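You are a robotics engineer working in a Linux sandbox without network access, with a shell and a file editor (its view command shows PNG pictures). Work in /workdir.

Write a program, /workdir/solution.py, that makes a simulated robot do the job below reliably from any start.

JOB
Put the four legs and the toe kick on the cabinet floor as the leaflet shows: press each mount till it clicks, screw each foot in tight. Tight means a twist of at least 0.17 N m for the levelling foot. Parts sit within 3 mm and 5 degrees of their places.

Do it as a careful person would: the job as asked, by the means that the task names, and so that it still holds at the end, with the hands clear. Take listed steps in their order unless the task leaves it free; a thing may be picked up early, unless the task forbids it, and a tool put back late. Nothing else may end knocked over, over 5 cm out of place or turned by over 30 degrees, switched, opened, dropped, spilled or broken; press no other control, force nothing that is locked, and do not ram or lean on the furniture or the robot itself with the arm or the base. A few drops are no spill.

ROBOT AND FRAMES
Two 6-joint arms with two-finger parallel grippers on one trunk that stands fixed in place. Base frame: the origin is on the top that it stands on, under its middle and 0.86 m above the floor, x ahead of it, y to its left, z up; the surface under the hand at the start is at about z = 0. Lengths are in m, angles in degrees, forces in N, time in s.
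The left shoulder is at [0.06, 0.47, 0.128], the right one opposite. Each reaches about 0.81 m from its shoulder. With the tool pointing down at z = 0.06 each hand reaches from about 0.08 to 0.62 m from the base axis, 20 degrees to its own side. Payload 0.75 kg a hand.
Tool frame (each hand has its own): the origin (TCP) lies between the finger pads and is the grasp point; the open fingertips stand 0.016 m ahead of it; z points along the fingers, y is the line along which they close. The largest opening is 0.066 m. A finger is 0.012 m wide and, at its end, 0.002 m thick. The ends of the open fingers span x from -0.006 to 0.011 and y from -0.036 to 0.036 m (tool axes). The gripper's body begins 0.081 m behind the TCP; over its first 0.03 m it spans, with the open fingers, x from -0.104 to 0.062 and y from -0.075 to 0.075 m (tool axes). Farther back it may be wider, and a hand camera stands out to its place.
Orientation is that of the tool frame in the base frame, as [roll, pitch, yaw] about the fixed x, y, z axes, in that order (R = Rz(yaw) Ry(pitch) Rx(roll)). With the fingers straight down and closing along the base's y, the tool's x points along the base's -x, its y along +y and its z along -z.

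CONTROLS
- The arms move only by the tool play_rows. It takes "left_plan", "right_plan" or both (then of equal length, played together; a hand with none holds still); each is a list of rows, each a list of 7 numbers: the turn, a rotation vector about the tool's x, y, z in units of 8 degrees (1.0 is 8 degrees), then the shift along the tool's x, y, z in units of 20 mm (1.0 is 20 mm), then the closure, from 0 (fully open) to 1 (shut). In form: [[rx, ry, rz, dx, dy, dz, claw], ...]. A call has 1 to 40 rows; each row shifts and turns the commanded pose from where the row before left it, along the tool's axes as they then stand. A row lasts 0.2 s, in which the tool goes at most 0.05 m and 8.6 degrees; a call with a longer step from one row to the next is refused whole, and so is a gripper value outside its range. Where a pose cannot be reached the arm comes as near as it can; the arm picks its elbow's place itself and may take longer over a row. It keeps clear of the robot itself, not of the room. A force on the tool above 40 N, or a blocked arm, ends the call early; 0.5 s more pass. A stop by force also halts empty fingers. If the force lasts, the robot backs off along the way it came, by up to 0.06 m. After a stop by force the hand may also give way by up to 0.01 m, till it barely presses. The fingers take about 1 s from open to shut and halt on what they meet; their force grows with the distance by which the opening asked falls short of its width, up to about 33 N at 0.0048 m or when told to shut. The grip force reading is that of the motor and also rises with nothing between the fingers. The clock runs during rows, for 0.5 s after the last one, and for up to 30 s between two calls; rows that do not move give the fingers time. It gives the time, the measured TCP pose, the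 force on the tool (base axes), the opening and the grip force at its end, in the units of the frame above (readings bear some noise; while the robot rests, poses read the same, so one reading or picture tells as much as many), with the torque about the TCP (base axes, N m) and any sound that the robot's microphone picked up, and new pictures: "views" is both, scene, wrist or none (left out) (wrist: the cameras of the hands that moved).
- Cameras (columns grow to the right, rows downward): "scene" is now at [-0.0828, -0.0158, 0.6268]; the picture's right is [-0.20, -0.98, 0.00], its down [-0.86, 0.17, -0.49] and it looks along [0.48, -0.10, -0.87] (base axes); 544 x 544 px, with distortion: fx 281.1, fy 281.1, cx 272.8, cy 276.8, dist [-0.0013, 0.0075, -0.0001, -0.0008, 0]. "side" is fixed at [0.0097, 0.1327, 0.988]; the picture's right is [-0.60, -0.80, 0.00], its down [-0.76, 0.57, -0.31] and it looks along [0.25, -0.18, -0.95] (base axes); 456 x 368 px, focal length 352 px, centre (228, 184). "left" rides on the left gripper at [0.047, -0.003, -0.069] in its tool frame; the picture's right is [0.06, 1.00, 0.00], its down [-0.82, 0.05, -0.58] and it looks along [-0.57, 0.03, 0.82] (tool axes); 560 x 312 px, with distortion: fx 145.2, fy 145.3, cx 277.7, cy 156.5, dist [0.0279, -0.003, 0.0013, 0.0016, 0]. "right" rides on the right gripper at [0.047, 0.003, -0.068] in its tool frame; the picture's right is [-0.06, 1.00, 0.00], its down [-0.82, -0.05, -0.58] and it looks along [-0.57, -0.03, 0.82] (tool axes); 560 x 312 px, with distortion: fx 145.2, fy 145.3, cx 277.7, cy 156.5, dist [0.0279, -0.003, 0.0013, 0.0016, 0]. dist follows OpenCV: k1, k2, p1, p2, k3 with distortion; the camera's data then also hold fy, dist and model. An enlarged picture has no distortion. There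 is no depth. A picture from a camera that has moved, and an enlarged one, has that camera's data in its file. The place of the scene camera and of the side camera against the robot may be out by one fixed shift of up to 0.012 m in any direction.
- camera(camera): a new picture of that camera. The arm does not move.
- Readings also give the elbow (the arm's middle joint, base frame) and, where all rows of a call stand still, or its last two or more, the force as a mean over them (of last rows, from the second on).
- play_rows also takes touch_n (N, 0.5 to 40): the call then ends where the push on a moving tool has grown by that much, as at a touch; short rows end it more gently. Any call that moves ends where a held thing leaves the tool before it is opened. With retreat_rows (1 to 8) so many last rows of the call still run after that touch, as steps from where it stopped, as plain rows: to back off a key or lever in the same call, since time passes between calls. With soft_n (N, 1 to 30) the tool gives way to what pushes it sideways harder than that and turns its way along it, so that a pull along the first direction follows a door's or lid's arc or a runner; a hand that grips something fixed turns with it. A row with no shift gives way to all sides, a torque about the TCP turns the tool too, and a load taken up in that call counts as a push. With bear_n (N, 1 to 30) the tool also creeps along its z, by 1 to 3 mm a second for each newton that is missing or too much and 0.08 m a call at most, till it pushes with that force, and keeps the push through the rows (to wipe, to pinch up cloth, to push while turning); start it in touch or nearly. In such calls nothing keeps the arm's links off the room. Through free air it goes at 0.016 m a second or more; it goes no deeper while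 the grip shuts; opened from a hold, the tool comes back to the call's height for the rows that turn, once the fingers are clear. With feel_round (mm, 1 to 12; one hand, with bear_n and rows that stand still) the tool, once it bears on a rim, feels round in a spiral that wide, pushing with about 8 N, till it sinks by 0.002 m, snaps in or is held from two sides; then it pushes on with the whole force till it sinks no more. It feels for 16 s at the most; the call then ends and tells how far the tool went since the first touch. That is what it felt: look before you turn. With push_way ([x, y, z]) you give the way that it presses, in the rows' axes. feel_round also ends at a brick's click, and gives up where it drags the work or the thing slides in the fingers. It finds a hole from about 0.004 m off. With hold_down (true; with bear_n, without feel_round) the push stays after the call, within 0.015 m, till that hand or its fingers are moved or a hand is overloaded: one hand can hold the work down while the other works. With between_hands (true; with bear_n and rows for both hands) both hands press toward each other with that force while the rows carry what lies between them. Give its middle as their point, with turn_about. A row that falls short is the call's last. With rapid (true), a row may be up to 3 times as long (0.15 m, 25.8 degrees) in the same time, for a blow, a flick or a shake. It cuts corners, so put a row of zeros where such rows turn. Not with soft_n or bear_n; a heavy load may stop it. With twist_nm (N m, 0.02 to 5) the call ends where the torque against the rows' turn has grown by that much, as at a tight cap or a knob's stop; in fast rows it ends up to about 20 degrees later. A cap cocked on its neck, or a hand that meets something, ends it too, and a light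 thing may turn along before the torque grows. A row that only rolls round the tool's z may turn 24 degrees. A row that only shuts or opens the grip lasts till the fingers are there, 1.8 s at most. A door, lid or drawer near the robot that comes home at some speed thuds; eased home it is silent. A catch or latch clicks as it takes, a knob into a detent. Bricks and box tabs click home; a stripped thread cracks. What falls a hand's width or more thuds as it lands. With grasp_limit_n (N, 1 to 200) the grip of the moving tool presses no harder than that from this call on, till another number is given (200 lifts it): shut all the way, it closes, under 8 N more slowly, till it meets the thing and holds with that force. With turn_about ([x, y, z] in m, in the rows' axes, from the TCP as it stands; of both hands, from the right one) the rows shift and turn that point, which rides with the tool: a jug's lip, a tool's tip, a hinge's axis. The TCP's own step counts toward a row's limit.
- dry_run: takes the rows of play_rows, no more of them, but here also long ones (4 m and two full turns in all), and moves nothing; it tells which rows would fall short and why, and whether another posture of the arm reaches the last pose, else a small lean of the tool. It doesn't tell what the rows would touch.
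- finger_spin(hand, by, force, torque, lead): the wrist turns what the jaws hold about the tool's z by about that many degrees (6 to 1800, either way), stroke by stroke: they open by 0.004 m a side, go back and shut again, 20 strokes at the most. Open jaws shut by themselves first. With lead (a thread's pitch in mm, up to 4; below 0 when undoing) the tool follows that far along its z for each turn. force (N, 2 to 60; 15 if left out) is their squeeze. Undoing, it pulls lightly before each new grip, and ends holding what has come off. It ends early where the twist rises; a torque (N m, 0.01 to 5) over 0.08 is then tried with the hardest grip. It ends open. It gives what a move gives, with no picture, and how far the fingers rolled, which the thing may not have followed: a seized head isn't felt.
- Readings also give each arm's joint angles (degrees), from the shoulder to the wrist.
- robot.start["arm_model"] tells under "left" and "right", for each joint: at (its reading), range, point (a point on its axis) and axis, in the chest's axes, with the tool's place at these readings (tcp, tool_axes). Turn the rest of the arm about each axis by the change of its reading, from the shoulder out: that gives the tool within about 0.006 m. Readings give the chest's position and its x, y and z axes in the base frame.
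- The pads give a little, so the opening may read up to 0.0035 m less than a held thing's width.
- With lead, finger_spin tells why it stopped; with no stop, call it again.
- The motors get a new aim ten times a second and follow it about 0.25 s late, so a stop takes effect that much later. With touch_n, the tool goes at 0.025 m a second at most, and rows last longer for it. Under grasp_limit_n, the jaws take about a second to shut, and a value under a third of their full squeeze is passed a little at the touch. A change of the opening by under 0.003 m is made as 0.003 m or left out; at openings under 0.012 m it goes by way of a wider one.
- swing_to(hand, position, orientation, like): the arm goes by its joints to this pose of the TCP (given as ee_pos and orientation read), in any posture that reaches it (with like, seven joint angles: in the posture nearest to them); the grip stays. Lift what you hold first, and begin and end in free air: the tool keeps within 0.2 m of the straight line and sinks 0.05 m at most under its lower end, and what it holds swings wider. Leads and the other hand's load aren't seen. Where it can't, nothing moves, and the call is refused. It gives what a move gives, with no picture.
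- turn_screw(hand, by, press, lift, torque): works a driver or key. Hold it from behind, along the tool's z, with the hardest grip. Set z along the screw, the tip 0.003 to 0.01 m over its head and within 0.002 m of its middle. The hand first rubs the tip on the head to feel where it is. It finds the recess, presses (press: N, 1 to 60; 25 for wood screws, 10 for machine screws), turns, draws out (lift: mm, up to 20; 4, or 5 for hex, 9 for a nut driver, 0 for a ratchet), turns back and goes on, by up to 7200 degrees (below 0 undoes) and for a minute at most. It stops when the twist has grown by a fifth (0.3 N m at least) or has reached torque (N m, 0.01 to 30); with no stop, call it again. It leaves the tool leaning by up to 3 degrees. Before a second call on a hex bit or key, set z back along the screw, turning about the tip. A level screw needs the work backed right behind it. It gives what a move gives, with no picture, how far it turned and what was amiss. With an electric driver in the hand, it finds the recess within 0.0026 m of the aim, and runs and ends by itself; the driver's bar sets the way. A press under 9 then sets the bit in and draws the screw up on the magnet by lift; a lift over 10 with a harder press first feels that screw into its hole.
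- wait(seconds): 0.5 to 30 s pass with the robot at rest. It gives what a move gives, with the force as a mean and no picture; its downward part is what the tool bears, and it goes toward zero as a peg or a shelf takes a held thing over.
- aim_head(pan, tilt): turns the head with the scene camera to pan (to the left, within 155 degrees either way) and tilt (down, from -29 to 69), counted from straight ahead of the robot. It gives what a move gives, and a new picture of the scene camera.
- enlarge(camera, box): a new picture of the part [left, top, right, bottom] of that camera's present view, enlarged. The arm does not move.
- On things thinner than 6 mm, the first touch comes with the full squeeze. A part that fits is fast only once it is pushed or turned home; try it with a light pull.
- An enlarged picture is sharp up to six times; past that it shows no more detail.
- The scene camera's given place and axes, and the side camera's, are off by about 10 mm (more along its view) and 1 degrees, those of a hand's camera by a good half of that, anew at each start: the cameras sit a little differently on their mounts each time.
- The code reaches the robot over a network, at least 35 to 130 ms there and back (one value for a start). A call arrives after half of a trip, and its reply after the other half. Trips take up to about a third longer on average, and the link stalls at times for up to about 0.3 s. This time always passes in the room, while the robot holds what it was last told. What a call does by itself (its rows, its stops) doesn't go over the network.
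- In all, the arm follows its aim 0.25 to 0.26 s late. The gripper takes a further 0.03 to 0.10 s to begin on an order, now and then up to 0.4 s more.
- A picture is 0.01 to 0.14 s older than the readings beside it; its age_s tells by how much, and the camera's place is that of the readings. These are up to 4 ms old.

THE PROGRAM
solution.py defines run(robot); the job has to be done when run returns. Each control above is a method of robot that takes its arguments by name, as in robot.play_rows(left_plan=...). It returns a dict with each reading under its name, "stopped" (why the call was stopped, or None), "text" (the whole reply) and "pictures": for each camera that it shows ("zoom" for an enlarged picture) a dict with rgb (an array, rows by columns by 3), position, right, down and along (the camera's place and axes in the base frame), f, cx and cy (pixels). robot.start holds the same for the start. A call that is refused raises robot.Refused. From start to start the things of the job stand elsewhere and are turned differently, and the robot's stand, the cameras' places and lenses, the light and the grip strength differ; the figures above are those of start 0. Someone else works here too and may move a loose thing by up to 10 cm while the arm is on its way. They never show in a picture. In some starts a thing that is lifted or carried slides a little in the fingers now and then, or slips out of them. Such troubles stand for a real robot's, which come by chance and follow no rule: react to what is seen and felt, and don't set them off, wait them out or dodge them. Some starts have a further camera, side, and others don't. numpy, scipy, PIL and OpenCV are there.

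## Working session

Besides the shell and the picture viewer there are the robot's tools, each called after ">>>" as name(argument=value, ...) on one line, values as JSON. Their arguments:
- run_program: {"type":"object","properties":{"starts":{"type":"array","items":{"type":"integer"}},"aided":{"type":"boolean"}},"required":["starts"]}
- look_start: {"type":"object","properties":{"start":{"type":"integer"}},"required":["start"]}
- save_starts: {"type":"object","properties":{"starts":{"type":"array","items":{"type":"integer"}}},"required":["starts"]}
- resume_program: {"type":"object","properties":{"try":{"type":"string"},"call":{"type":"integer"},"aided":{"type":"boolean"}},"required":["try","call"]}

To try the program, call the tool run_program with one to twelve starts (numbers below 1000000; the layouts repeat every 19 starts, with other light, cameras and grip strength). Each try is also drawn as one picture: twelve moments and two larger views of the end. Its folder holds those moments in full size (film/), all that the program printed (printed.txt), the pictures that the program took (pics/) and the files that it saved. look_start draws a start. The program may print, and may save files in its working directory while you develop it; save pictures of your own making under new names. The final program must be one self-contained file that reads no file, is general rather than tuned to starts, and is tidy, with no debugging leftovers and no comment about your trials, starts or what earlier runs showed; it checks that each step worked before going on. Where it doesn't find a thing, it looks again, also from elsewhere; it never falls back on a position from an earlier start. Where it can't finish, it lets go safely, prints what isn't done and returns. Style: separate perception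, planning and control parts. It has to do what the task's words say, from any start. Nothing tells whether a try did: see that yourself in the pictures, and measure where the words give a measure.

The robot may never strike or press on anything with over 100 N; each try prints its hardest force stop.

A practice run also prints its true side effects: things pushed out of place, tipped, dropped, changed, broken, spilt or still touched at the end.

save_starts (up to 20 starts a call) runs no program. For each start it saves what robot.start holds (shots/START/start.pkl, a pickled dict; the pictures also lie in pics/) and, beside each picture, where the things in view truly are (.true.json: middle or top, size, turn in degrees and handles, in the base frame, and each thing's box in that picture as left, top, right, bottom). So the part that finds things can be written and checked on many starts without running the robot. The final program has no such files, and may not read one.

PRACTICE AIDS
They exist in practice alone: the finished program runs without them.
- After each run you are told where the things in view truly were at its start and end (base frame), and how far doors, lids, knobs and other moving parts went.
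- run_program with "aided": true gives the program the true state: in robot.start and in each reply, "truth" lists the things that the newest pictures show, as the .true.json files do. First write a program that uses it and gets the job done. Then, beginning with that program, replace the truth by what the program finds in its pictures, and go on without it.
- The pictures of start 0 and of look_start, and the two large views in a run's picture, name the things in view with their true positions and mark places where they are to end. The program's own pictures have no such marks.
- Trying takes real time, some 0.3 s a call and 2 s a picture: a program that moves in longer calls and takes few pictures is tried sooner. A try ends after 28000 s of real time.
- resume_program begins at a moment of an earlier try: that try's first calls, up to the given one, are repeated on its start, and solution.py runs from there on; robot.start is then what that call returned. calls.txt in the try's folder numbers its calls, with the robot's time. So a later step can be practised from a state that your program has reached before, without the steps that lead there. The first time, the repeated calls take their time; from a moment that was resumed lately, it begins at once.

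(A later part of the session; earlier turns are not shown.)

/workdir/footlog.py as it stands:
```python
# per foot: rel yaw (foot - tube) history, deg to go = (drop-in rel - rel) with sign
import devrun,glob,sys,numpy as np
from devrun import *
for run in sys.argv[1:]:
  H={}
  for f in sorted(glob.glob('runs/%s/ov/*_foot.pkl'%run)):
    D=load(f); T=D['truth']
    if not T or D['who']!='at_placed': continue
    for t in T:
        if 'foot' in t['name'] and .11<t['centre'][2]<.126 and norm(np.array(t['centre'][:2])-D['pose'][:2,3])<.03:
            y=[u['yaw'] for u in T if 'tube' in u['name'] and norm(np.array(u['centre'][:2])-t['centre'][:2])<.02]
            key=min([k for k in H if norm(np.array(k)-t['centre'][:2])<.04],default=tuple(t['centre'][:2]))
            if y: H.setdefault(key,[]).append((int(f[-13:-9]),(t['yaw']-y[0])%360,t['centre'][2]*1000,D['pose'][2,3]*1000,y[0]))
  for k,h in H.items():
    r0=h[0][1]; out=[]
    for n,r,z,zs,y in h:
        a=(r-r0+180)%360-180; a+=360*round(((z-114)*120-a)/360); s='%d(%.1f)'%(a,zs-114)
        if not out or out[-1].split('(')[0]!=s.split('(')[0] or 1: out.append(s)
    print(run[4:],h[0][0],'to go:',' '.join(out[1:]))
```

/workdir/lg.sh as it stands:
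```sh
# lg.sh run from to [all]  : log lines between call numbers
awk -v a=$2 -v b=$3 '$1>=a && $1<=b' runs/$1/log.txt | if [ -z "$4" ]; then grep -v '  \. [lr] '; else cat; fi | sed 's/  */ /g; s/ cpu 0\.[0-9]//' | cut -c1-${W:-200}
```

>>> run_program(starts=[37,53,56,34,28,20,21,22,23,24,25,26], aided=true)

```text
start 37: the program ran to its end; ended at 1773 s after 1274 calls; force stops 0; side effects: none; picture: runs/034_start37/film.png
truly, at the start (base frame, m): cabinet floor panel middle [0.338, 0.07, 0.023], turned -89.0 degrees; leg tube middle [0.348, 0.297, 0.054], turned 174.0 degrees; leg tube middle [0.361, -0.127, 0.054], turned -89.0 degrees; leg tube middle [0.398, 0.337, 0.054], turned 86.0 degrees; leg tube middle [0.385, -0.178, 0.054], turned 123.0 degrees; toe kick middle [0.51, 0.073, 0.054], turned -89.0 degrees; leg mount middle [0.247, 0.265, 0.035], turned -89.0 degrees; levelling foot middle [0.463, 0.269, 0.032], turned -89.0 degrees; leg mount middle [0.183, -0.118, 0.025], turned 50.0 degrees; levelling foot middle [0.538, -0.114, 0.03], turned 101.0 degrees; leg mount middle [0.267, 0.349, 0.036], turned -97.0 degrees; levelling foot middle [0.512, 0.357, 0.033], turned -81.0 degrees; leg mount middle [0.308, -0.189, 0.035], turned -89.0 degrees; levelling foot middle [0.524, -0.185, 0.032], turned -89.0 degrees; plinth legs kit board middle [0.382, 0.071, 0.018], turned -89.0 degrees; plinth legs leaflet middle [0.683, 0.038, 0.133], turned -89.0 degrees
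truly, at the end (base frame, m): cabinet floor panel middle [0.311, 0.057, 0.023], turned -82.0 degrees; leg tube middle [0.342, 0.162, 0.078], turned -85.0 degrees; leg tube middle [0.369, -0.036, 0.078], turned -56.0 degrees; leg tube middle [0.218, 0.146, 0.078], turned 166.0 degrees; leg tube middle [0.245, -0.052, 0.078], turned -63.0 degrees; toe kick middle [0.37, 0.066, 0.072], turned -82.0 degrees; leg mount middle [0.342, 0.163, 0.041], turned -90.0 degrees; levelling foot middle [0.342, 0.162, 0.114], turned 17.0 degrees; leg mount middle [0.369, -0.036, 0.041], turned -131.0 degrees; levelling foot middle [0.369, -0.035, 0.114], turned 141.0 degrees; leg mount middle [0.218, 0.146, 0.041], turned -134.0 degrees; levelling foot middle [0.218, 0.146, 0.114], turned 25.0 degrees; leg mount middle [0.245, -0.052, 0.041], turned -73.0 degrees; levelling foot middle [0.245, -0.052, 0.114], turned 99.0 degrees; bored cabinet door middle [0.375, 0.65, 0.01], turned -90.0 degrees
Trouble: the left arm did not get where it should.
Trouble: the foot is not in the fingers.
Trouble: the foot is not in the fingers.
Trouble: the foot is not in the fingers.
Trouble: the foot is not in the fingers.
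Trouble: the foot is not where it seemed to be.
Trouble: the foot is not in the fingers.
Trouble: the foot is not where it seemed to be.
mount: done
tube: done
toe kick: done
foot: done

start 53: the program ran to its end; ended at 1233 s after 953 calls; force stops 0; side effects: none; picture: runs/034_start53/film.png
truly, at the start (base frame, m): cabinet floor panel middle [0.291, -0.04, 0.023], turned -90.0 degrees; leg tube middle [0.287, 0.152, 0.054], turned 133.0 degrees; leg tube middle [0.486, -0.239, 0.054], turned -74.0 degrees; leg tube middle [0.365, 0.218, 0.054], turned -90.0 degrees; leg tube middle [0.318, -0.313, 0.054], turned -117.0 degrees; toe kick middle [0.462, -0.04, 0.054], turned -90.0 degrees; leg mount middle [0.146, 0.192, 0.02], turned -155.0 degrees; levelling foot middle [0.419, 0.157, 0.032], turned -90.0 degrees; leg mount middle [0.18, -0.281, 0.034], turned -178.0 degrees; levelling foot middle [0.419, -0.237, 0.032], turned -90.0 degrees; leg mount middle [0.276, 0.295, 0.02], turned -69.0 degrees; levelling foot middle [0.519, 0.215, 0.023], turned 145.0 degrees; leg mount middle [0.257, -0.298, 0.035], turned -90.0 degrees; levelling foot middle [0.491, -0.324, 0.033], turned -30.0 degrees; plinth legs kit board middle [0.335, -0.04, 0.018], turned -90.0 degrees; plinth legs leaflet middle [0.635, -0.04, 0.133], turned -90.0 degrees
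truly, at the end (base frame, m): cabinet floor panel middle [0.286, -0.041, 0.023], turned -91.0 degrees; leg tube middle [0.333, 0.058, 0.078], turned 164.0 degrees; leg tube middle [0.329, -0.142, 0.078], turned 132.0 degrees; leg tube middle [0.208, 0.06, 0.078], turned -143.0 degrees; leg tube middle [0.205, -0.14, 0.078], turned 113.0 degrees; toe kick middle [0.346, -0.043, 0.072], turned -91.0 degrees; leg mount middle [0.208, 0.06, 0.041], turned -149.0 degrees; levelling foot middle [0.208, 0.059, 0.115], turned -162.0 degrees; leg mount middle [0.205, -0.14, 0.041], turned -167.0 degrees; levelling foot middle [0.329, -0.142, 0.114], turned 120.0 degrees; leg mount middle [0.333, 0.058, 0.041], turned -39.0 degrees; levelling foot middle [0.333, 0.058, 0.114], turned -146.0 degrees; leg mount middle [0.329, -0.142, 0.041], turned -101.0 degrees; levelling foot middle [0.205, -0.14, 0.114], turned -170.0 degrees; bored cabinet door middle [0.325, 0.55, 0.01], turned -90.0 degrees; cup hinge middle [0.567, 0.408, 0.022], turned -92.0 degrees
mount: done
tube: done
toe kick: done
foot: done

start 56: the program ran to its end; ended at 1700 s after 1298 calls; force stops 0; side effects: none; picture: runs/034_start56/film.png
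truly, at the start (base frame, m): cabinet floor panel middle [0.338, 0.07, 0.023], turned -89.0 degrees; leg tube middle [0.348, 0.297, 0.054], turned 174.0 degrees; leg tube middle [0.361, -0.127, 0.054], turned -89.0 degrees; leg tube middle [0.398, 0.337, 0.054], turned 86.0 degrees; leg tube middle [0.385, -0.178, 0.054], turned 123.0 degrees; toe kick middle [0.51, 0.073, 0.054], turned -89.0 degrees; leg mount middle [0.247, 0.265, 0.035], turned -89.0 degrees; levelling foot middle [0.463, 0.269, 0.032], turned -89.0 degrees; leg mount middle [0.183, -0.118, 0.025], turned 50.0 degrees; levelling foot middle [0.538, -0.114, 0.03], turned 101.0 degrees; leg mount middle [0.267, 0.349, 0.036], turned -97.0 degrees; levelling foot middle [0.512, 0.357, 0.033], turned -81.0 degrees; leg mount middle [0.308, -0.189, 0.035], turned -89.0 degrees; levelling foot middle [0.524, -0.185, 0.032], turned -89.0 degrees; plinth legs kit board middle [0.382, 0.071, 0.018], turned -89.0 degrees; cup hinge middle [0.62, 0.435, 0.022], turned -95.0 degrees
truly, at the end (base frame, m): cabinet floor panel middle [0.311, 0.062, 0.023], turned -80.0 degrees; leg tube middle [0.338, 0.168, 0.078], turned -156.0 degrees; leg tube middle [0.372, -0.029, 0.078], turned -127.0 degrees; leg tube middle [0.215, 0.147, 0.078], turned -134.0 degrees; leg tube middle [0.249, -0.05, 0.078], turned 97.0 degrees; toe kick middle [0.369, 0.072, 0.072], turned -80.0 degrees; leg mount middle [0.249, -0.05, 0.041], turned -147.0 degrees; levelling foot middle [0.338, 0.168, 0.114], turned -51.0 degrees; leg mount middle [0.338, 0.168, 0.041], turned -19.0 degrees; levelling foot middle [0.372, -0.029, 0.114], turned 90.0 degrees; leg mount middle [0.215, 0.147, 0.041], turned -126.0 degrees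; levelling foot middle [0.215, 0.147, 0.114], turned -101.0 degrees; leg mount middle [0.372, -0.029, 0.041], turned -100.0 degrees; levelling foot middle [0.249, -0.05, 0.114], turned -100.0 degrees; bored cabinet door middle [0.375, 0.65, 0.01], turned -90.0 degrees
Trouble: the seat of the mount cannot be made out.
Trouble: the left arm did not get where it should.
Trouble: the foot is not in the fingers.
Trouble: the foot is not in the fingers.
Trouble: the foot is not in the fingers.
Trouble: the foot is not in the fingers.
Trouble: the foot is not in the fingers.
Trouble: the foot is not where it seemed to be.
Trouble: the seat of the foot cannot be made out.
Trouble: the foot cannot be made out in the hand.
mount: done
tube: done
toe kick: done
foot: done

start 34: the program ran to its end; ended at 1201 s after 921 calls; force stops 0; side effects: none; picture: runs/034_start34/film.png
truly, at the start (base frame, m): cabinet floor panel middle [0.291, -0.04, 0.023], turned -90.0 degrees; leg tube middle [0.287, 0.152, 0.054], turned 133.0 degrees; leg tube middle [0.486, -0.239, 0.054], turned -74.0 degrees; leg tube middle [0.365, 0.218, 0.054], turned -90.0 degrees; leg tube middle [0.318, -0.313, 0.054], turned -117.0 degrees; toe kick middle [0.462, -0.04, 0.054], turned -90.0 degrees; leg mount middle [0.146, 0.192, 0.02], turned -155.0 degrees; levelling foot middle [0.419, 0.157, 0.032], turned -90.0 degrees; leg mount middle [0.18, -0.281, 0.034], turned -178.0 degrees; levelling foot middle [0.419, -0.237, 0.032], turned -90.0 degrees; leg mount middle [0.276, 0.295, 0.02], turned -69.0 degrees; levelling foot middle [0.519, 0.215, 0.023], turned 145.0 degrees; leg mount middle [0.257, -0.298, 0.035], turned -90.0 degrees; levelling foot middle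 [0.491, -0.324, 0.033], turned -30.0 degrees; plinth legs kit board middle [0.335, -0.04, 0.018], turned -90.0 degrees; plinth legs leaflet middle [0.635, -0.04, 0.133], turned -90.0 degrees
truly, at the end (base frame, m): cabinet floor panel middle [0.287, -0.041, 0.023], turned -91.0 degrees; leg tube middle [0.333, 0.058, 0.078], turned -138.0 degrees; leg tube middle [0.329, -0.142, 0.078], turned 81.0 degrees; leg tube middle [0.209, 0.06, 0.078], turned -142.0 degrees; leg tube middle [0.204, -0.139, 0.078], turned 60.0 degrees; toe kick middle [0.346, -0.043, 0.072], turned -91.0 degrees; leg mount middle [0.209, 0.061, 0.041], turned -158.0 degrees; levelling foot middle [0.208, 0.059, 0.115], turned -128.0 degrees; leg mount middle [0.204, -0.139, 0.041], turned -176.0 degrees; levelling foot middle [0.329, -0.142, 0.114], turned 71.0 degrees; leg mount middle [0.334, 0.058, 0.041], turned -81.0 degrees; levelling foot middle [0.333, 0.058, 0.114], turned -93.0 degrees; leg mount middle [0.329, -0.142, 0.041], turned -102.0 degrees; levelling foot middle [0.204, -0.139, 0.114], turned 156.0 degrees; bored cabinet door middle [0.325, 0.55, 0.01], turned -90.0 degrees; cup hinge middle [0.567, 0.408, 0.022], turned -92.0 degrees
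mount: done
tube: done
toe kick: done
foot: done

start 28: the program ran to its end; ended at 1579 s after 1196 calls; force stops 0; side effects: none; picture: runs/034_start28/film.png
truly, at the start (base frame, m): cabinet floor panel middle [0.216, 0.028, 0.023], turned 178.0 degrees; leg tube middle [0.441, 0.111, 0.054], turned 173.0 degrees; leg tube middle [0.515, -0.135, 0.054], turned -48.0 degrees; leg tube middle [0.584, 0.24, 0.042], turned -68.0 degrees; leg tube middle [0.412, 0.035, 0.054], turned 12.0 degrees; toe kick middle [0.512, 0.06, 0.054], turned -90.0 degrees; leg mount middle [0.26, 0.206, 0.034], turned 71.0 degrees; levelling foot middle [0.436, 0.248, 0.031], turned -107.0 degrees; leg mount middle [0.218, -0.19, 0.034], turned -54.0 degrees; levelling foot middle [0.424, -0.112, 0.03], turned 31.0 degrees; leg mount middle [0.351, 0.335, 0.034], turned -119.0 degrees; levelling foot middle [0.499, 0.386, 0.017], turned 138.0 degrees; leg mount middle [0.406, -0.207, 0.034], turned -80.0 degrees; levelling foot middle [0.523, -0.198, 0.032], turned -90.0 degrees; plinth legs kit board middle [0.385, 0.06, 0.018], turned -90.0 degrees; plinth legs leaflet middle [0.685, 0.06, 0.133], turned -90.0 degrees
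truly, at the end (base frame, m): cabinet floor panel middle [0.314, 0.11, 0.023], turned 179.0 degrees; leg tube middle [0.215, 0.192, 0.078], turned -2.0 degrees; leg tube middle [0.213, 0.067, 0.078], turned 178.0 degrees; leg tube middle [0.414, 0.064, 0.078], turned 110.0 degrees; leg tube middle [0.416, 0.189, 0.078], turned -50.0 degrees; toe kick middle [0.313, 0.051, 0.072], turned 179.0 degrees; leg mount middle [0.415, 0.189, 0.04], turned 62.0 degrees; levelling foot middle [0.215, 0.192, 0.114], turned 167.0 degrees; leg mount middle [0.414, 0.064, 0.04], turned -74.0 degrees; levelling foot middle [0.213, 0.067, 0.114], turned -57.0 degrees; leg mount middle [0.215, 0.192, 0.04], turned -142.0 degrees; levelling foot middle [0.416, 0.189, 0.114], turned -21.0 degrees; leg mount middle [0.214, 0.067, 0.04], turned -64.0 degrees; levelling foot middle [0.414, 0.064, 0.114], turned 54.0 degrees; bored cabinet door middle [0.375, 0.65, 0.01], turned -90.0 degrees
Trouble: the tube does not go down.
Trouble: the foot is not in its seat.
mount: done
tube: done
toe kick: done
foot: done

start 20: the program ran to its end; ended at 1243 s after 927 calls; force stops 0; side effects: none; picture: runs/034_start20/film.png
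truly, at the start (base frame, m): cabinet floor panel middle [0.238, -0.03, 0.023], turned -180.0 degrees; leg tube middle [0.356, 0.156, 0.054], turned -106.0 degrees; leg tube middle [0.504, -0.267, 0.054], turned -150.0 degrees; leg tube middle [0.351, 0.232, 0.054], turned 145.0 degrees; leg tube middle [0.365, -0.298, 0.054], turned -90.0 degrees; toe kick middle [0.462, -0.04, 0.054], turned -90.0 degrees; leg mount middle [0.181, 0.202, 0.034], turned -2.0 degrees; levelling foot middle [0.419, 0.157, 0.032], turned -90.0 degrees; leg mount middle [0.148, -0.267, 0.02], turned -155.0 degrees; levelling foot middle [0.419, -0.237, 0.032], turned -90.0 degrees; leg mount middle [0.257, 0.218, 0.035], turned -90.0 degrees; levelling foot middle [0.473, 0.218, 0.032], turned -90.0 degrees; leg mount middle [0.257, -0.298, 0.035], turned -90.0 degrees; levelling foot middle [0.435, -0.314, 0.031], turned -96.0 degrees; plinth legs kit board middle [0.335, -0.04, 0.018], turned -90.0 degrees; plinth legs leaflet middle [0.635, -0.04, 0.133], turned -90.0 degrees
truly, at the end (base frame, m): cabinet floor panel middle [0.28, -0.031, 0.023], turned -178.0 degrees; leg tube middle [0.377, 0.052, 0.078], turned -21.0 degrees; leg tube middle [0.381, -0.073, 0.078], turned 163.0 degrees; leg tube middle [0.177, 0.046, 0.078], turned -99.0 degrees; leg tube middle [0.181, -0.079, 0.078], turned -47.0 degrees; toe kick middle [0.281, -0.091, 0.072], turned -178.0 degrees; leg mount middle [0.377, 0.052, 0.04], turned -9.0 degrees; levelling foot middle [0.377, 0.052, 0.114], turned -20.0 degrees; leg mount middle [0.181, -0.079, 0.04], turned -153.0 degrees; levelling foot middle [0.181, -0.079, 0.114], turned -84.0 degrees; leg mount middle [0.177, 0.046, 0.04], turned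 -131.0 degrees; levelling foot middle [0.177, 0.046, 0.114], turned 19.0 degrees; leg mount middle [0.381, -0.073, 0.04], turned -80.0 degrees; levelling foot middle [0.381, -0.073, 0.114], turned 100.0 degrees; bored cabinet door middle [0.325, 0.55, 0.01], turned -90.0 degrees; cup hinge middle [0.567, 0.408, 0.022], turned -92.0 degrees
mount: done
tube: done
toe kick: done
foot: done

start 21: the program ran to its end; ended at 1146 s after 922 calls; force stops 0; side effects: none; picture: runs/034_start21/film.png
truly, at the start (base frame, m): cabinet floor panel middle [0.341, -0.04, 0.023], turned -90.0 degrees; leg tube middle [0.386, 0.158, 0.054], turned 119.0 degrees; leg tube middle [0.361, -0.237, 0.054], turned -90.0 degrees; leg tube middle [0.38, 0.222, 0.054], turned -171.0 degrees; leg tube middle [0.443, -0.303, 0.054], turned -66.0 degrees; toe kick middle [0.513, -0.04, 0.054], turned -90.0 degrees; leg mount middle [0.196, 0.159, 0.02], turned 99.0 degrees; levelling foot middle [0.3, 0.187, 0.03], turned -105.0 degrees; leg mount middle [0.221, -0.286, 0.034], turned -142.0 degrees; levelling foot middle [0.469, -0.237, 0.032], turned -90.0 degrees; leg mount middle [0.294, 0.279, 0.024], turned -168.0 degrees; levelling foot middle [0.523, 0.218, 0.032], turned -90.0 degrees; leg mount middle [0.361, -0.307, 0.034], turned -60.0 degrees; levelling foot middle [0.523, -0.298, 0.032], turned -90.0 degrees; plinth legs kit board middle [0.385, -0.04, 0.018], turned -90.0 degrees; plinth legs leaflet middle [0.679, -0.001, 0.133], turned -91.0 degrees
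truly, at the end (base frame, m): cabinet floor panel middle [0.342, -0.04, 0.023], turned -90.0 degrees; leg tube middle [0.387, 0.06, 0.078], turned -128.0 degrees; leg tube middle [0.261, -0.139, 0.078], turned 84.0 degrees; leg tube middle [0.262, 0.06, 0.078], turned 150.0 degrees; leg tube middle [0.386, -0.14, 0.078], turned 27.0 degrees; toe kick middle [0.401, -0.041, 0.072], turned -90.0 degrees; leg mount middle [0.262, 0.06, 0.041], turned 134.0 degrees; levelling foot middle [0.262, 0.059, 0.115], turned -144.0 degrees; leg mount middle [0.261, -0.14, 0.041], turned -135.0 degrees; levelling foot middle [0.386, -0.14, 0.114], turned 8.0 degrees; leg mount middle [0.387, 0.06, 0.041], turned 64.0 degrees; levelling foot middle [0.387, 0.06, 0.114], turned -44.0 degrees; leg mount middle [0.386, -0.14, 0.041], turned -93.0 degrees; levelling foot middle [0.261, -0.139, 0.114], turned 97.0 degrees; bored cabinet door middle [0.375, 0.55, 0.01], turned -90.0 degrees
mount: done
tube: done
toe kick: done
foot: done

start 22: the program ran to its end; ended at 1244 s after 994 calls; force stops 0; side effects: none; picture: runs/034_start22/film.png
truly, at the start (base frame, m): cabinet floor panel middle [0.291, 0.06, 0.023], turned -90.0 degrees; leg tube middle [0.478, 0.264, 0.054], turned -90.0 degrees; leg tube middle [0.266, -0.121, 0.054], turned 114.0 degrees; leg tube middle [0.323, 0.334, 0.054], turned -80.0 degrees; leg tube middle [0.359, -0.179, 0.054], turned -54.0 degrees; toe kick middle [0.462, 0.06, 0.054], turned -90.0 degrees; leg mount middle [0.17, 0.29, 0.034], turned -54.0 degrees; levelling foot middle [0.419, 0.257, 0.032], turned -90.0 degrees; leg mount middle [0.147, -0.19, 0.02], turned -104.0 degrees; levelling foot middle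 [0.419, -0.137, 0.032], turned -90.0 degrees; leg mount middle [0.293, 0.251, 0.034], turned 1.0 degrees; levelling foot middle [0.473, 0.318, 0.032], turned -90.0 degrees; leg mount middle [0.257, -0.198, 0.035], turned -90.0 degrees; levelling foot middle [0.519, -0.195, 0.021], turned -155.0 degrees; plinth legs kit board middle [0.335, 0.06, 0.018], turned -90.0 degrees; plinth legs leaflet middle [0.627, 0.062, 0.133], turned -91.0 degrees
truly, at the end (base frame, m): cabinet floor panel middle [0.292, 0.06, 0.023], turned -90.0 degrees; leg tube middle [0.338, 0.16, 0.078], turned -57.0 degrees; leg tube middle [0.336, -0.04, 0.078], turned 79.0 degrees; leg tube middle [0.213, 0.161, 0.078], turned 58.0 degrees; leg tube middle [0.211, -0.039, 0.078], turned -44.0 degrees; toe kick middle [0.352, 0.061, 0.072], turned -90.0 degrees; leg mount middle [0.338, 0.16, 0.041], turned -61.0 degrees; levelling foot middle [0.338, 0.16, 0.114], turned -58.0 degrees; leg mount middle [0.212, -0.039, 0.041], turned -106.0 degrees; levelling foot middle [0.211, -0.039, 0.114], turned -82.0 degrees; leg mount middle [0.213, 0.161, 0.041], turned -21.0 degrees; levelling foot middle [0.213, 0.161, 0.114], turned 36.0 degrees; leg mount middle [0.337, -0.04, 0.041], turned -101.0 degrees; levelling foot middle [0.336, -0.04, 0.114], turned -179.0 degrees; bored cabinet door middle [0.325, 0.65, 0.01], turned -90.0 degrees; cup hinge middle [0.57, 0.435, 0.022], turned -94.0 degrees
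Trouble: the hand met something on its way.
mount: done
tube: done
toe kick: done
foot: done

start 23: the program ran to its end; ended at 1204 s after 951 calls; force stops 0; side effects: none; picture: runs/034_start23/film.png
truly, at the start (base frame, m): cabinet floor panel middle [0.291, 0.01, 0.023], turned -90.0 degrees; leg tube middle [0.318, 0.242, 0.054], turned -175.0 degrees; leg tube middle [0.33, -0.207, 0.054], turned -113.0 degrees; leg tube middle [0.268, 0.183, 0.054], turned 70.0 degrees; leg tube middle [0.386, -0.255, 0.054], turned 100.0 degrees; toe kick middle [0.462, 0.01, 0.054], turned -90.0 degrees; leg mount middle [0.15, 0.216, 0.02], turned 49.0 degrees; levelling foot middle [0.419, 0.207, 0.032], turned -90.0 degrees; leg mount middle [0.167, -0.253, 0.034], turned 147.0 degrees; levelling foot middle [0.419, -0.187, 0.032], turned -90.0 degrees; leg mount middle [0.257, 0.268, 0.035], turned -90.0 degrees; levelling foot middle [0.465, 0.33, 0.017], turned 128.0 degrees; leg mount middle [0.257, -0.248, 0.035], turned -90.0 degrees; levelling foot middle [0.473, -0.248, 0.032], turned -90.0 degrees; plinth legs kit board middle [0.335, 0.01, 0.018], turned -90.0 degrees; plinth legs leaflet middle [0.633, -0.014, 0.133], turned -91.0 degrees
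truly, at the end (base frame, m): cabinet floor panel middle [0.292, 0.009, 0.023], turned -90.0 degrees; leg tube middle [0.213, 0.109, 0.078], turned -112.0 degrees; leg tube middle [0.336, -0.092, 0.078], turned 56.0 degrees; leg tube middle [0.338, 0.108, 0.078], turned 171.0 degrees; leg tube middle [0.211, -0.091, 0.078], turned -125.0 degrees; toe kick middle [0.352, 0.008, 0.072], turned -90.0 degrees; leg mount middle [0.213, 0.109, 0.041], turned 51.0 degrees; levelling foot middle [0.213, 0.109, 0.114], turned -29.0 degrees; leg mount middle [0.211, -0.091, 0.041], turned 143.0 degrees; levelling foot middle [0.336, -0.092, 0.114], turned 76.0 degrees; leg mount middle [0.338, 0.108, 0.041], turned -119.0 degrees; levelling foot middle [0.338, 0.108, 0.114], turned 113.0 degrees; leg mount middle [0.336, -0.092, 0.041], turned -98.0 degrees; levelling foot middle [0.211, -0.091, 0.114], turned 49.0 degrees; bored cabinet door middle [0.325, 0.6, 0.01], turned -90.0 degrees; cup hinge middle [0.567, 0.458, 0.022], turned -92.0 degrees
mount: done
tube: done
toe kick: done
foot: done

start 24: the program ran to its end; ended at 1169 s after 936 calls; force stops 0; side effects: none; picture: runs/034_start24/film.png
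truly, at the start (base frame, m): cabinet floor panel middle [0.228, 0.022, 0.023], turned 81.0 degrees; leg tube middle [0.34, 0.224, 0.054], turned 113.0 degrees; leg tube middle [0.325, -0.192, 0.054], turned -40.0 degrees; leg tube middle [0.366, 0.27, 0.054], turned -92.0 degrees; leg tube middle [0.317, -0.259, 0.054], turned -91.0 degrees; toe kick middle [0.453, 0.008, 0.054], turned -92.0 degrees; leg mount middle [0.169, 0.238, 0.034], turned -69.0 degrees; levelling foot middle [0.418, 0.207, 0.032], turned -92.0 degrees; leg mount middle [0.186, -0.178, 0.035], turned -92.0 degrees; levelling foot middle [0.402, -0.187, 0.032], turned -92.0 degrees; leg mount middle [0.258, 0.274, 0.035], turned -92.0 degrees; levelling foot middle [0.474, 0.266, 0.032], turned -92.0 degrees; leg mount middle [0.238, -0.242, 0.035], turned -92.0 degrees; levelling foot middle [0.454, -0.25, 0.032], turned -92.0 degrees; plinth legs kit board middle [0.326, 0.013, 0.018], turned -92.0 degrees; cup hinge middle [0.57, 0.385, 0.022], turned -94.0 degrees
truly, at the end (base frame, m): cabinet floor panel middle [0.228, 0.022, 0.023], turned 80.0 degrees; leg tube middle [0.324, 0.107, 0.078], turned 104.0 degrees; leg tube middle [0.167, -0.069, 0.078], turned 84.0 degrees; leg tube middle [0.2, 0.128, 0.078], turned 37.0 degrees; leg tube middle [0.29, -0.09, 0.078], turned -174.0 degrees; toe kick middle [0.17, 0.033, 0.072], turned 80.0 degrees; leg mount middle [0.2, 0.128, 0.041], turned -81.0 degrees; levelling foot middle [0.324, 0.107, 0.114], turned -114.0 degrees; leg mount middle [0.167, -0.069, 0.041], turned -104.0 degrees; levelling foot middle [0.29, -0.09, 0.114], turned -166.0 degrees; leg mount middle [0.324, 0.107, 0.041], turned -119.0 degrees; levelling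 foot middle [0.2, 0.128, 0.114], turned -30.0 degrees; leg mount middle [0.29, -0.09, 0.041], turned -105.0 degrees; levelling foot middle [0.167, -0.069, 0.114], turned 52.0 degrees; bored cabinet door middle [0.325, 0.6, 0.01], turned -90.0 degrees; cup hinge middle [0.567, 0.458, 0.022], turned -92.0 degrees
mount: done
tube: done
toe kick: done
foot: done

start 25: the program ran to its end; ended at 1248 s after 739 calls; force stops 0; side effects: none; picture: runs/034_start25/film.png
truly, at the start (base frame, m): cabinet floor panel middle [0.279, 0.007, 0.023], turned -92.0 degrees; leg tube middle [0.323, 0.184, 0.054], turned 103.0 degrees; leg tube middle [0.281, -0.172, 0.054], turned -8.0 degrees; leg tube middle [0.388, 0.249, 0.054], turned 139.0 degrees; leg tube middle [0.345, -0.253, 0.054], turned -92.0 degrees; toe kick middle [0.45, 0.002, 0.054], turned -92.0 degrees; leg mount middle [0.224, 0.205, 0.034], turned 82.0 degrees; levelling foot middle [0.457, 0.22, 0.031], turned -14.0 degrees; leg mount middle [0.155, -0.253, 0.034], turned -100.0 degrees; levelling foot middle [0.401, -0.193, 0.032], turned -92.0 degrees; leg mount middle [0.271, 0.291, 0.036], turned -19.0 degrees; levelling foot middle [0.453, 0.338, 0.017], turned -4.0 degrees; leg mount middle [0.28, -0.257, 0.034], turned 50.0 degrees; levelling foot middle [0.506, -0.283, 0.017], turned 16.0 degrees; plinth legs kit board middle [0.323, 0.006, 0.018], turned -92.0 degrees; plinth legs leaflet middle [0.624, 0.01, 0.133], turned -90.0 degrees
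truly, at the end (base frame, m): cabinet floor panel middle [0.278, 0.008, 0.023], turned -91.0 degrees; leg tube middle [0.326, 0.106, 0.078], turned 102.0 degrees; leg tube middle [0.321, -0.093, 0.078], turned -2.0 degrees; leg tube middle [0.201, 0.109, 0.078], turned 107.0 degrees; leg tube middle [0.196, -0.09, 0.078], turned -52.0 degrees; toe kick middle [0.433, 0.004, 0.035], turned -92.0 degrees; leg mount middle [0.201, 0.11, 0.041], turned 72.0 degrees; levelling foot middle [0.457, 0.223, 0.031], turned -14.0 degrees; leg mount middle [0.196, -0.09, 0.041], turned -106.0 degrees; levelling foot middle [0.401, -0.194, 0.032], turned -92.0 degrees; leg mount middle [0.326, 0.107, 0.041], turned -32.0 degrees; levelling foot middle [0.453, 0.338, 0.017], turned -4.0 degrees; leg mount middle [0.321, -0.093, 0.041], turned 68.0 degrees; levelling foot middle [0.506, -0.283, 0.017], turned 16.0 degrees; bored cabinet door middle [0.325, 0.6, 0.01], turned -90.0 degrees; cup hinge middle [0.567, 0.458, 0.022], turned -92.0 degrees
Trouble: the toe kick is not in the fingers.
Trouble: the toe kick is not where it seemed to be.
Trouble: a part cannot be found.
Trouble: a part cannot be found.
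Trouble: no grasp of the toe kick was found.
Trouble: the toe kick is not where it seemed to be.
Trouble: the toe kick is not where it seemed to be.
Trouble: the toe kick is not where it seemed to be.
Trouble: no grasp of the toe kick was found.
Trouble: no grasp of the toe kick was found.
Trouble: the toe kick is not where it seemed to be.
mount: done
tube: done
toe kick: 1 not fitted
foot: 4 not fitted

start 26: the program ran to its end; ended at 1278 s after 952 calls; force stops 0; side effects: none; picture: runs/034_start26/film.png
truly, at the start (base frame, m): cabinet floor panel middle [0.345, 0.016, 0.023], turned -92.0 degrees; leg tube middle [0.37, 0.273, 0.054], turned -151.0 degrees; leg tube middle [0.31, -0.167, 0.054], turned 167.0 degrees; leg tube middle [0.427, 0.272, 0.054], turned -92.0 degrees; leg tube middle [0.372, -0.178, 0.054], turned 87.0 degrees; toe kick middle [0.516, 0.01, 0.054], turned -92.0 degrees; leg mount middle [0.263, 0.216, 0.035], turned -92.0 degrees; levelling foot middle [0.444, 0.211, 0.031], turned -75.0 degrees; leg mount middle [0.195, -0.204, 0.02], turned 71.0 degrees; levelling foot middle [0.536, -0.175, 0.03], turned -76.0 degrees; leg mount middle [0.258, 0.292, 0.034], turned -9.0 degrees; levelling foot middle [0.535, 0.268, 0.032], turned -92.0 degrees; leg mount middle [0.302, -0.24, 0.035], turned -92.0 degrees; levelling foot middle [0.477, -0.265, 0.031], turned 7.0 degrees; plinth legs kit board middle [0.388, 0.015, 0.018], turned -92.0 degrees; plinth legs leaflet middle [0.685, 0.01, 0.133], turned -90.0 degrees
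truly, at the end (base frame, m): cabinet floor panel middle [0.344, 0.017, 0.023], turned -92.0 degrees; leg tube middle [0.268, 0.12, 0.078], turned -178.0 degrees; leg tube middle [0.26, -0.08, 0.078], turned 57.0 degrees; leg tube middle [0.393, 0.115, 0.078], turned -36.0 degrees; leg tube middle [0.386, -0.085, 0.078], turned 89.0 degrees; toe kick middle [0.404, 0.014, 0.072], turned -92.0 degrees; leg mount middle [0.268, 0.12, 0.041], turned -107.0 degrees; levelling foot middle [0.393, 0.115, 0.114], turned -11.0 degrees; leg mount middle [0.261, -0.08, 0.041], turned 63.0 degrees; levelling foot middle [0.387, -0.085, 0.115], turned -115.0 degrees; leg mount middle [0.393, 0.115, 0.041], turned -10.0 degrees; levelling foot middle [0.268, 0.12, 0.114], turned -154.0 degrees; leg mount middle [0.385, -0.085, 0.041], turned -92.0 degrees; levelling foot middle [0.26, -0.08, 0.114], turned 2.0 degrees; bored cabinet door middle [0.375, 0.6, 0.01], turned -90.0 degrees
Trouble: the foot is not where it seemed to be.
Trouble: the foot is not where it seemed to be.
mount: done
tube: done
toe kick: done
foot: done
```

```bash
cd /workdir; python footlog.py 034_start53 034_start34 034_start21 034_start26 034_start28 2>&1 | cut -c1-220; python final.py 034_start* 2>&1 | cut -c1-200 | tail -14; n=$(grep "TROUBLE the toe kick is not in the f" runs/034_start25/log.txt | head -1 | awk '{print $1}'); W=190 sh lg.sh 034_start25 $((n-12)) $((n+12)) all
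```

```text
start53 513 to go: 1080(8.7) 753(6.4) 427(3.6) 102(1.1) 16(0.0) 2(-0.3) 2(-0.1) 2(-0.1) -1(-0.4) -1(-0.4)
start53 636 to go: 1080(9.0) 754(6.8) 429(4.2) 103(1.2) 6(0.4) -10(0.3) -14(0.6) -14(0.2)
start53 739 to go: 1080(8.4) 752(6.0) 424(3.2) 95(0.4) -14(-0.1) -15(-0.2) -15(-0.6)
start53 858 to go: 1080(8.9) 802(6.7) 481(4.2) 160(1.3) 19(0.2) 13(-0.1) 11(0.0) 0(-0.1) 0(-0.3) 0(-0.2)
start34 499 to go: 1080(8.6) 756(6.4) 433(3.5) 107(0.9) 19(0.3) 12(0.1) 8(-0.0) 1(0.1) 1(-0.3)
start34 610 to go: 1080(9.3) 752(6.8) 429(4.2) 106(1.2) 13(0.6) -1(0.6) 0(0.5) -1(0.6) 0(0.6) 0(0.3)
start34 724 to go: 1080(9.1) 751(6.3) 422(3.7) 94(1.3) 1(0.3) 1(0.5) 1(0.4)
start34 840 to go: 1080(9.2) 753(6.9) 429(4.1) 103(1.4) 19(0.6) 12(0.6) 0(0.4) 0(0.3) 0(0.6)
start21 517 to go: 1080(9.6) 751(7.0) 424(4.3) 96(1.6) 9(0.8) 10(0.7) 0(0.8) 2(1.1) 2(0.8) 1(0.3)
start21 639 to go: 1080(9.2) 758(7.0) 432(4.3) 110(1.3) 2(0.5) -15(0.3) -15(0.3) -15(0.2)
start21 744 to go: 1080(8.9) 752(6.3) 423(3.5) 95(0.8) -6(0.1) -9(0.1) -9(0.2)
start21 830 to go: 1080(10.1) 762(7.3) 448(4.6) 121(2.0) 21(0.8) 9(0.8) 9(0.8) 0(0.5) 1(0.7) 1(0.6)
start26 512 to go: 1080(9.0) 751(6.2) 422(3.9) 94(1.5) -10(0.3) -15(0.2) -15(-0.0)
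start26 595 to go: 1080(9.3) 750(7.0) 421(4.3) 93(1.7) -9(0.6) -16(0.9) -16(0.8)
start26 703 to go: 1080(9.7) 757(7.2) 433(4.6) 106(1.7) 14(0.8) 11(0.8) -1(0.8) 0(0.9) 0(0.5)
start26 885 to go: 1080(8.9) 754(6.5) 430(3.9) 107(0.9) 6(-0.1) 4(-0.0) 4(-0.1)
start28 721 to go: 1080(8.7) 755(6.2) 430(3.7) 104(0.9) 13(0.6) 5(0.3) 4(0.1) 4(-0.2)
start28 820 to go: 1080(8.4) 752(6.4) 425(3.6) 100(1.1) -1(0.2) -17(-0.1) -16(-0.2) -16(-0.4)
start28 921 to go: 1080(7.7) 752(5.4) 424(3.0) 94(0.2) 5(-3.6) 5(-0.7) 4(-0.6) 3(-0.4) 3(-0.7) 2(-0.9)
start28 1107 to go: 1080(8.1) 757(5.9) 462(3.1) 138(0.6) 12(-0.8) 1(-1.0) 1(-0.7) 0(-0.8) 0(-0.6) 0(-1.1)
034_start* 1298 h0 1/0/0° 0/0/0° 0/0/0° | h1 0/0/0° 0/0/0° 0/0/0° | h2 1/0/0° 0/0/0° 0/0/0° | h3 0/0/0° 0/0/0° 0/0/0° | kick z0 0° dyaw 0
 421 499.9 LOC panel_in panel share 1.00/184 at [266.4 12.7 32. ] tilt 0.0 d [-0.4 -0. -0. ] 0.0° TRUE [278. 8. 23.] tilt 0 yaw -91.0 err [-11.6 4.7 -0. ]
 421 499.9 LOC lacks tube share 0.95/107 at [183.6 -84.9 78.5] tilt 0.5 d [ 0. -0.1 -0.1] 0.1° TRUE [196. -90. 78.] tilt 0 yaw -52.0 err [-12.4 5.1 0.5]
 421 499.9 SEAT tube@[184. -85. 79.]/0° share 0.95 colour 0.62 sight 0.88 
 421 499.9 LOC lacks tube share 0.90/104 at [308.5 -88.3 78.3] tilt 0.4 d [-0.3 -0.1 -0.7] 0.2° TRUE [321. -93. 78.] tilt 0 yaw -2.0 err [-12.5 4.7 0.3]
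 421 499.9 SEAT tube@[309. -88. 79.]/0° share 0.91 colour 0.71 sight 0.81 
 421 499.9 LOC lacks tube share 0.95/108 at [188.8 114.2 78.6] tilt 0.1 d [-0. -0.2 -0.6] 0.3° TRUE [201. 109. 78.] tilt 0 yaw 107.0 err [-12.2 5.2 0.6]
 421 499.9 SEAT tube@[189. 114. 79.]/0° share 0.95 colour 0.65 sight 0.86 
 421 499.9 LOC lacks tube share 0.94/109 at [313.9 111.1 78.2] tilt 0.8 d [-0.1 -0.1 -0.8] 0.5° TRUE [326. 106. 78.] tilt 0 yaw 102.0 err [-12.1 5.1 0.2]
 421 499.9 SEAT tube@[314. 111. 79.]/0° share 0.94 colour 0.68 sight 0.79 
 421 499.9 SEARCH cpu 7.8 panel [266.4 12.7 32. ]/179°/-91 TRUE [278. 8. 23.] tilt 0 yaw -91.0 err [-11.6 4.7 0. ]
 421 499.9 toe kick@[423. 7. 54.]/1° q 1.04 TRUE [450. 2. 54.] tilt 0 yaw -92.0 err [-12.3 4.8 -0.1]
 421 499.9 foot@[446. 228. 31.]/3° q 0.76 TRUE [457. 223. 31.] tilt 4 yaw -14.0 err [-11.3 4.7 -0.4]
 421 499.9 foot@[ 390. -189. 30.]/1° q 0.71 TRUE [ 401. -194. 32.] tilt 0 yaw -92.0 err [-10.5 4.6 -1.8]
 421 499.9 foot@[441. 343. 18.]/50° q 0.52 TRUE [453. 338. 17.] tilt 50 yaw -4.0 err [-12.4 4.7 1.3]
 421 499.9 foot@[ 479. -271. 30.]/54° q 0.36 TRUE [ 506. -283. 17.] tilt 50 yaw 16.0 err [-27. 11.8 13.5]
 421 499.9 == STEP toe kick home 8 placed 8
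 421 499.9 pick [toe kick@[423. 7. 54.]/1°] [toe kick0] 
 421 499.9 plan pick Move(2.6 left [459.5 9.8 90.7]/19°/87 34 [toe kick@[423. 7. 54.]/1° toe kick@[ 9. -37. 35.]/159°])
 422 516.2 . l 24 [462.5 37.1 156.4] 18.9° q6 48 F [-11.1 11.9 -4. ] tz 0.06 gap 33.8 
 424 516.2 LOC from_head panel share 1.00/184 at [266.6 12.7 31.8] tilt 0.0 d [ 0.1 0.1 -0.2] 0.0° TRUE [278. 8. 23.] tilt 0 yaw -91.0 err [-11.4 4.7 -0.2]
 424 516.2 LOC at_loose toe kick share 0.87/263 at [424.1 7.3 52.7] tilt 0.3 d [ 0.8 0. -0.9] 0.3° TRUE [450. 2. 54.] tilt 0 yaw -92.0 err [-11.4 4.8 -1.2]
 424 516.2 plan pick Move(1.8 left [461. 9.9 89.2]/20°/87 34 [toe kick@[424. 7. 53.]/0° toe kick@[ 9. -37. 35.]/159°])
 425 518.0 . l 4 [460.4 23.1 119.2] 19.7° q6 48 F [ 0.2 -0.7 2.5] tz 0.08 gap 33.8 
 427 518.0 LOC from_head panel share 1.00/184 at [266.6 12.7 31.8] tilt 0.0 d [ 0.1 0.1 -0.2] 0.0° TRUE [278. 8. 23.] tilt 0 yaw -91.0 err [-11.4 4.7 -0.2]
 427 518.0 LOC at_loose toe kick share 0.83/235 at [424.4 7.3 52.4] tilt 0.3 d [ 0.3 0. -0.3] 0.3° TRUE [450. 2. 54.] tilt 0 yaw -92.0 err [-11.1 4.8 -1.6]
 427 518.0 close_in left [461.3 9.9 88.9]/20°/87 
 427 518.0 approach [461.3 9.9 88.9]/20°/87 [0.0, 0.012, 0.033] 3 0.0025 
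 428 519.4 . l 2 [461.5 17.8 112.1] 20.3° q6 48 F [ 1.3 -1.1 3.4] tz 0.07 gap 33.8 
 429 520.6 . l 3 [460. 14.6 94.8] 19.6° q6 49 F [-12.4 11.8 -2.1] tz 0.01 gap 33.8 
 430 521.5 . l 2 [461.8 8.1 90.3] 20.2° q6 49 F [-0.1 -0.5 2.2] tz -0.11 gap 33.8 
 430 521.5 grip 0 
 431 522.7 . l 1 [462. 7.6 90.1] 20.2° q6 48 F [11. -9.7 7.3] tz -0.09 gap 11.5 
 431 522.7 work_loose left toe kick@[425. 5. 53.]/0° 
 432 523.9 . l 3 [461.8 9.1 100.9] 19.6° q6 47 F [-6.5 6.1 -3.4] tz -0.07 gap 11.5 
 432 523.9 withdraw left [0.0, 0.0, 0.045] 
 433 525.8 . l 5 [461.1 9. 147.4] 20.3° q6 45 F [-6.3 7.6 -0.5] tz -0.05 gap 0.0 stopped in row 5 (left hand): the held thing left the tool; the commanded pose is now the measured one 
 433 525.8 !! TROUBLE the toe kick is not in the fingers
 433 525.8 back_off 
 433 525.8 relax 
 434 526.8 . l 2 [461.7 7.9 145.1] 20.5° q6 45 F [ 5.5 -5.2 2.3] tz 0.01 gap 0.0 
 434 526.8 withdraw left [-0.0, 0.018, 0.047] 
 435 528.1 . l 4 [461.3 16. 156.7] 20.2° q6 45 F [ 8.3 -8.9 2. ] tz 0.01 gap 0.0 
 435 528.1 take_stock toe kick 
 436 533.7 . l 25 [226.6 427.2 295.1] 2.6° q6 1 F [ 4. -1.5 3.6] tz -0.05 gap 0.0 
 445 534.8 LOC panel_in panel share 1.00/184 at [266.5 12.7 32. ] tilt 0.0 d [ 0. -0. 0.] 0.0° TRUE [278. 8. 23.] tilt 0 yaw -91.0 err [-11.5 4.7 0. ]
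 445 534.8 LOC lacks tube share 0.94/106 at [183.6 -84.9 78.5] tilt 0.5 d [ 0. -0.1 -0.2] 0.1° TRUE [196. -90. 78.] tilt 0 yaw -52.0 err [-12.4 5.1 0.5]
 445 534.8 SEAT tube@[184. -85. 79.]/0° share 0.94 colour 0.62 sight 0.88 
 445 534.8 LOC lacks tube share 0.89/103 at [308.6 -88.3 78.5] tilt 0.3 d [-0.2 -0.1 -0.5] 0.1° TRUE [321. -93. 78.] tilt 0 yaw -2.0 err [-12.4 4.7 0.5]
 445 534.8 SEAT tube@[309. -88. 79.]/0° share 0.89 colour 0.73 sight 0.86 
 445 534.8 LOC lacks tube share 0.97/110 at [188.8 114.2 78.6] tilt 0.1 d [-0. -0.2 -0.6] 0.3° TRUE [201. 109. 78.] tilt 0 yaw 107.0 err [-12.2 5.2 0.6]
 445 534.8 SEAT tube@[189. 114. 79.]/0° share 0.96 colour 0.64 sight 0.86 
 445 534.8 LOC lacks tube share 0.92/106 at [313.9 111.2 78.2] tilt 0.9 d [-0. -0.1 -0.7] 0.5° TRUE [326. 106. 78.] tilt 0 yaw 102.0 err [-12.1 5.2 0.2]
 445 534.8 SEAT tube@[314. 111. 79.]/0° share 0.91 colour 0.71 sight 0.83 
 445 534.8 SEARCH cpu 16.4 panel [266.5 12.7 32. ]/179°/-91 TRUE [278. 8. 23.] tilt 0 yaw -91.0 err [-11.5 4.7 0. ]
 445 534.8 foot@[446. 228. 31.]/4° q 0.80 TRUE [457. 223. 31.] tilt 4 yaw -14.0 err [-11.3 4.8 -0.4]
 445 534.8 foot@[ 390. -189. 30.]/1° q 0.71 TRUE [ 401. -194. 32.] tilt 0 yaw -92.0 err [-10.5 4.7 -1.8]
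 445 534.8 foot@[440. 343. 18.]/50° q 0.55 TRUE [453. 338. 17.] tilt 50 yaw -4.0 err [-12.5 4.6 1.3]
 445 534.8 foot@[ 479. -271. 30.]/54° q 0.36 TRUE [ 506. -283. 17.] tilt 50 yaw 16.0 err [-26.8 11.8 13.3]
 445 534.8 toe kick@[516. 68. 56.]/1° q 0.32 TRUE [433. 4. 35.] tilt 46 yaw -92.0 err [69. 64.8 20.4]
 445 534.8 == STEP toe kick home 8 placed 8
 445 534.8 pick [toe kick@[516. 68. 56.]/1°] [toe kick0] 
 445 534.8 plan pick Move(5.9 left [479. 71.8 91.9]/10°/-92 34 [toe kick@[516. 68. 56.]/1° toe kick@[ -4. -37. 37.]/169°]) cpu 2.0
```

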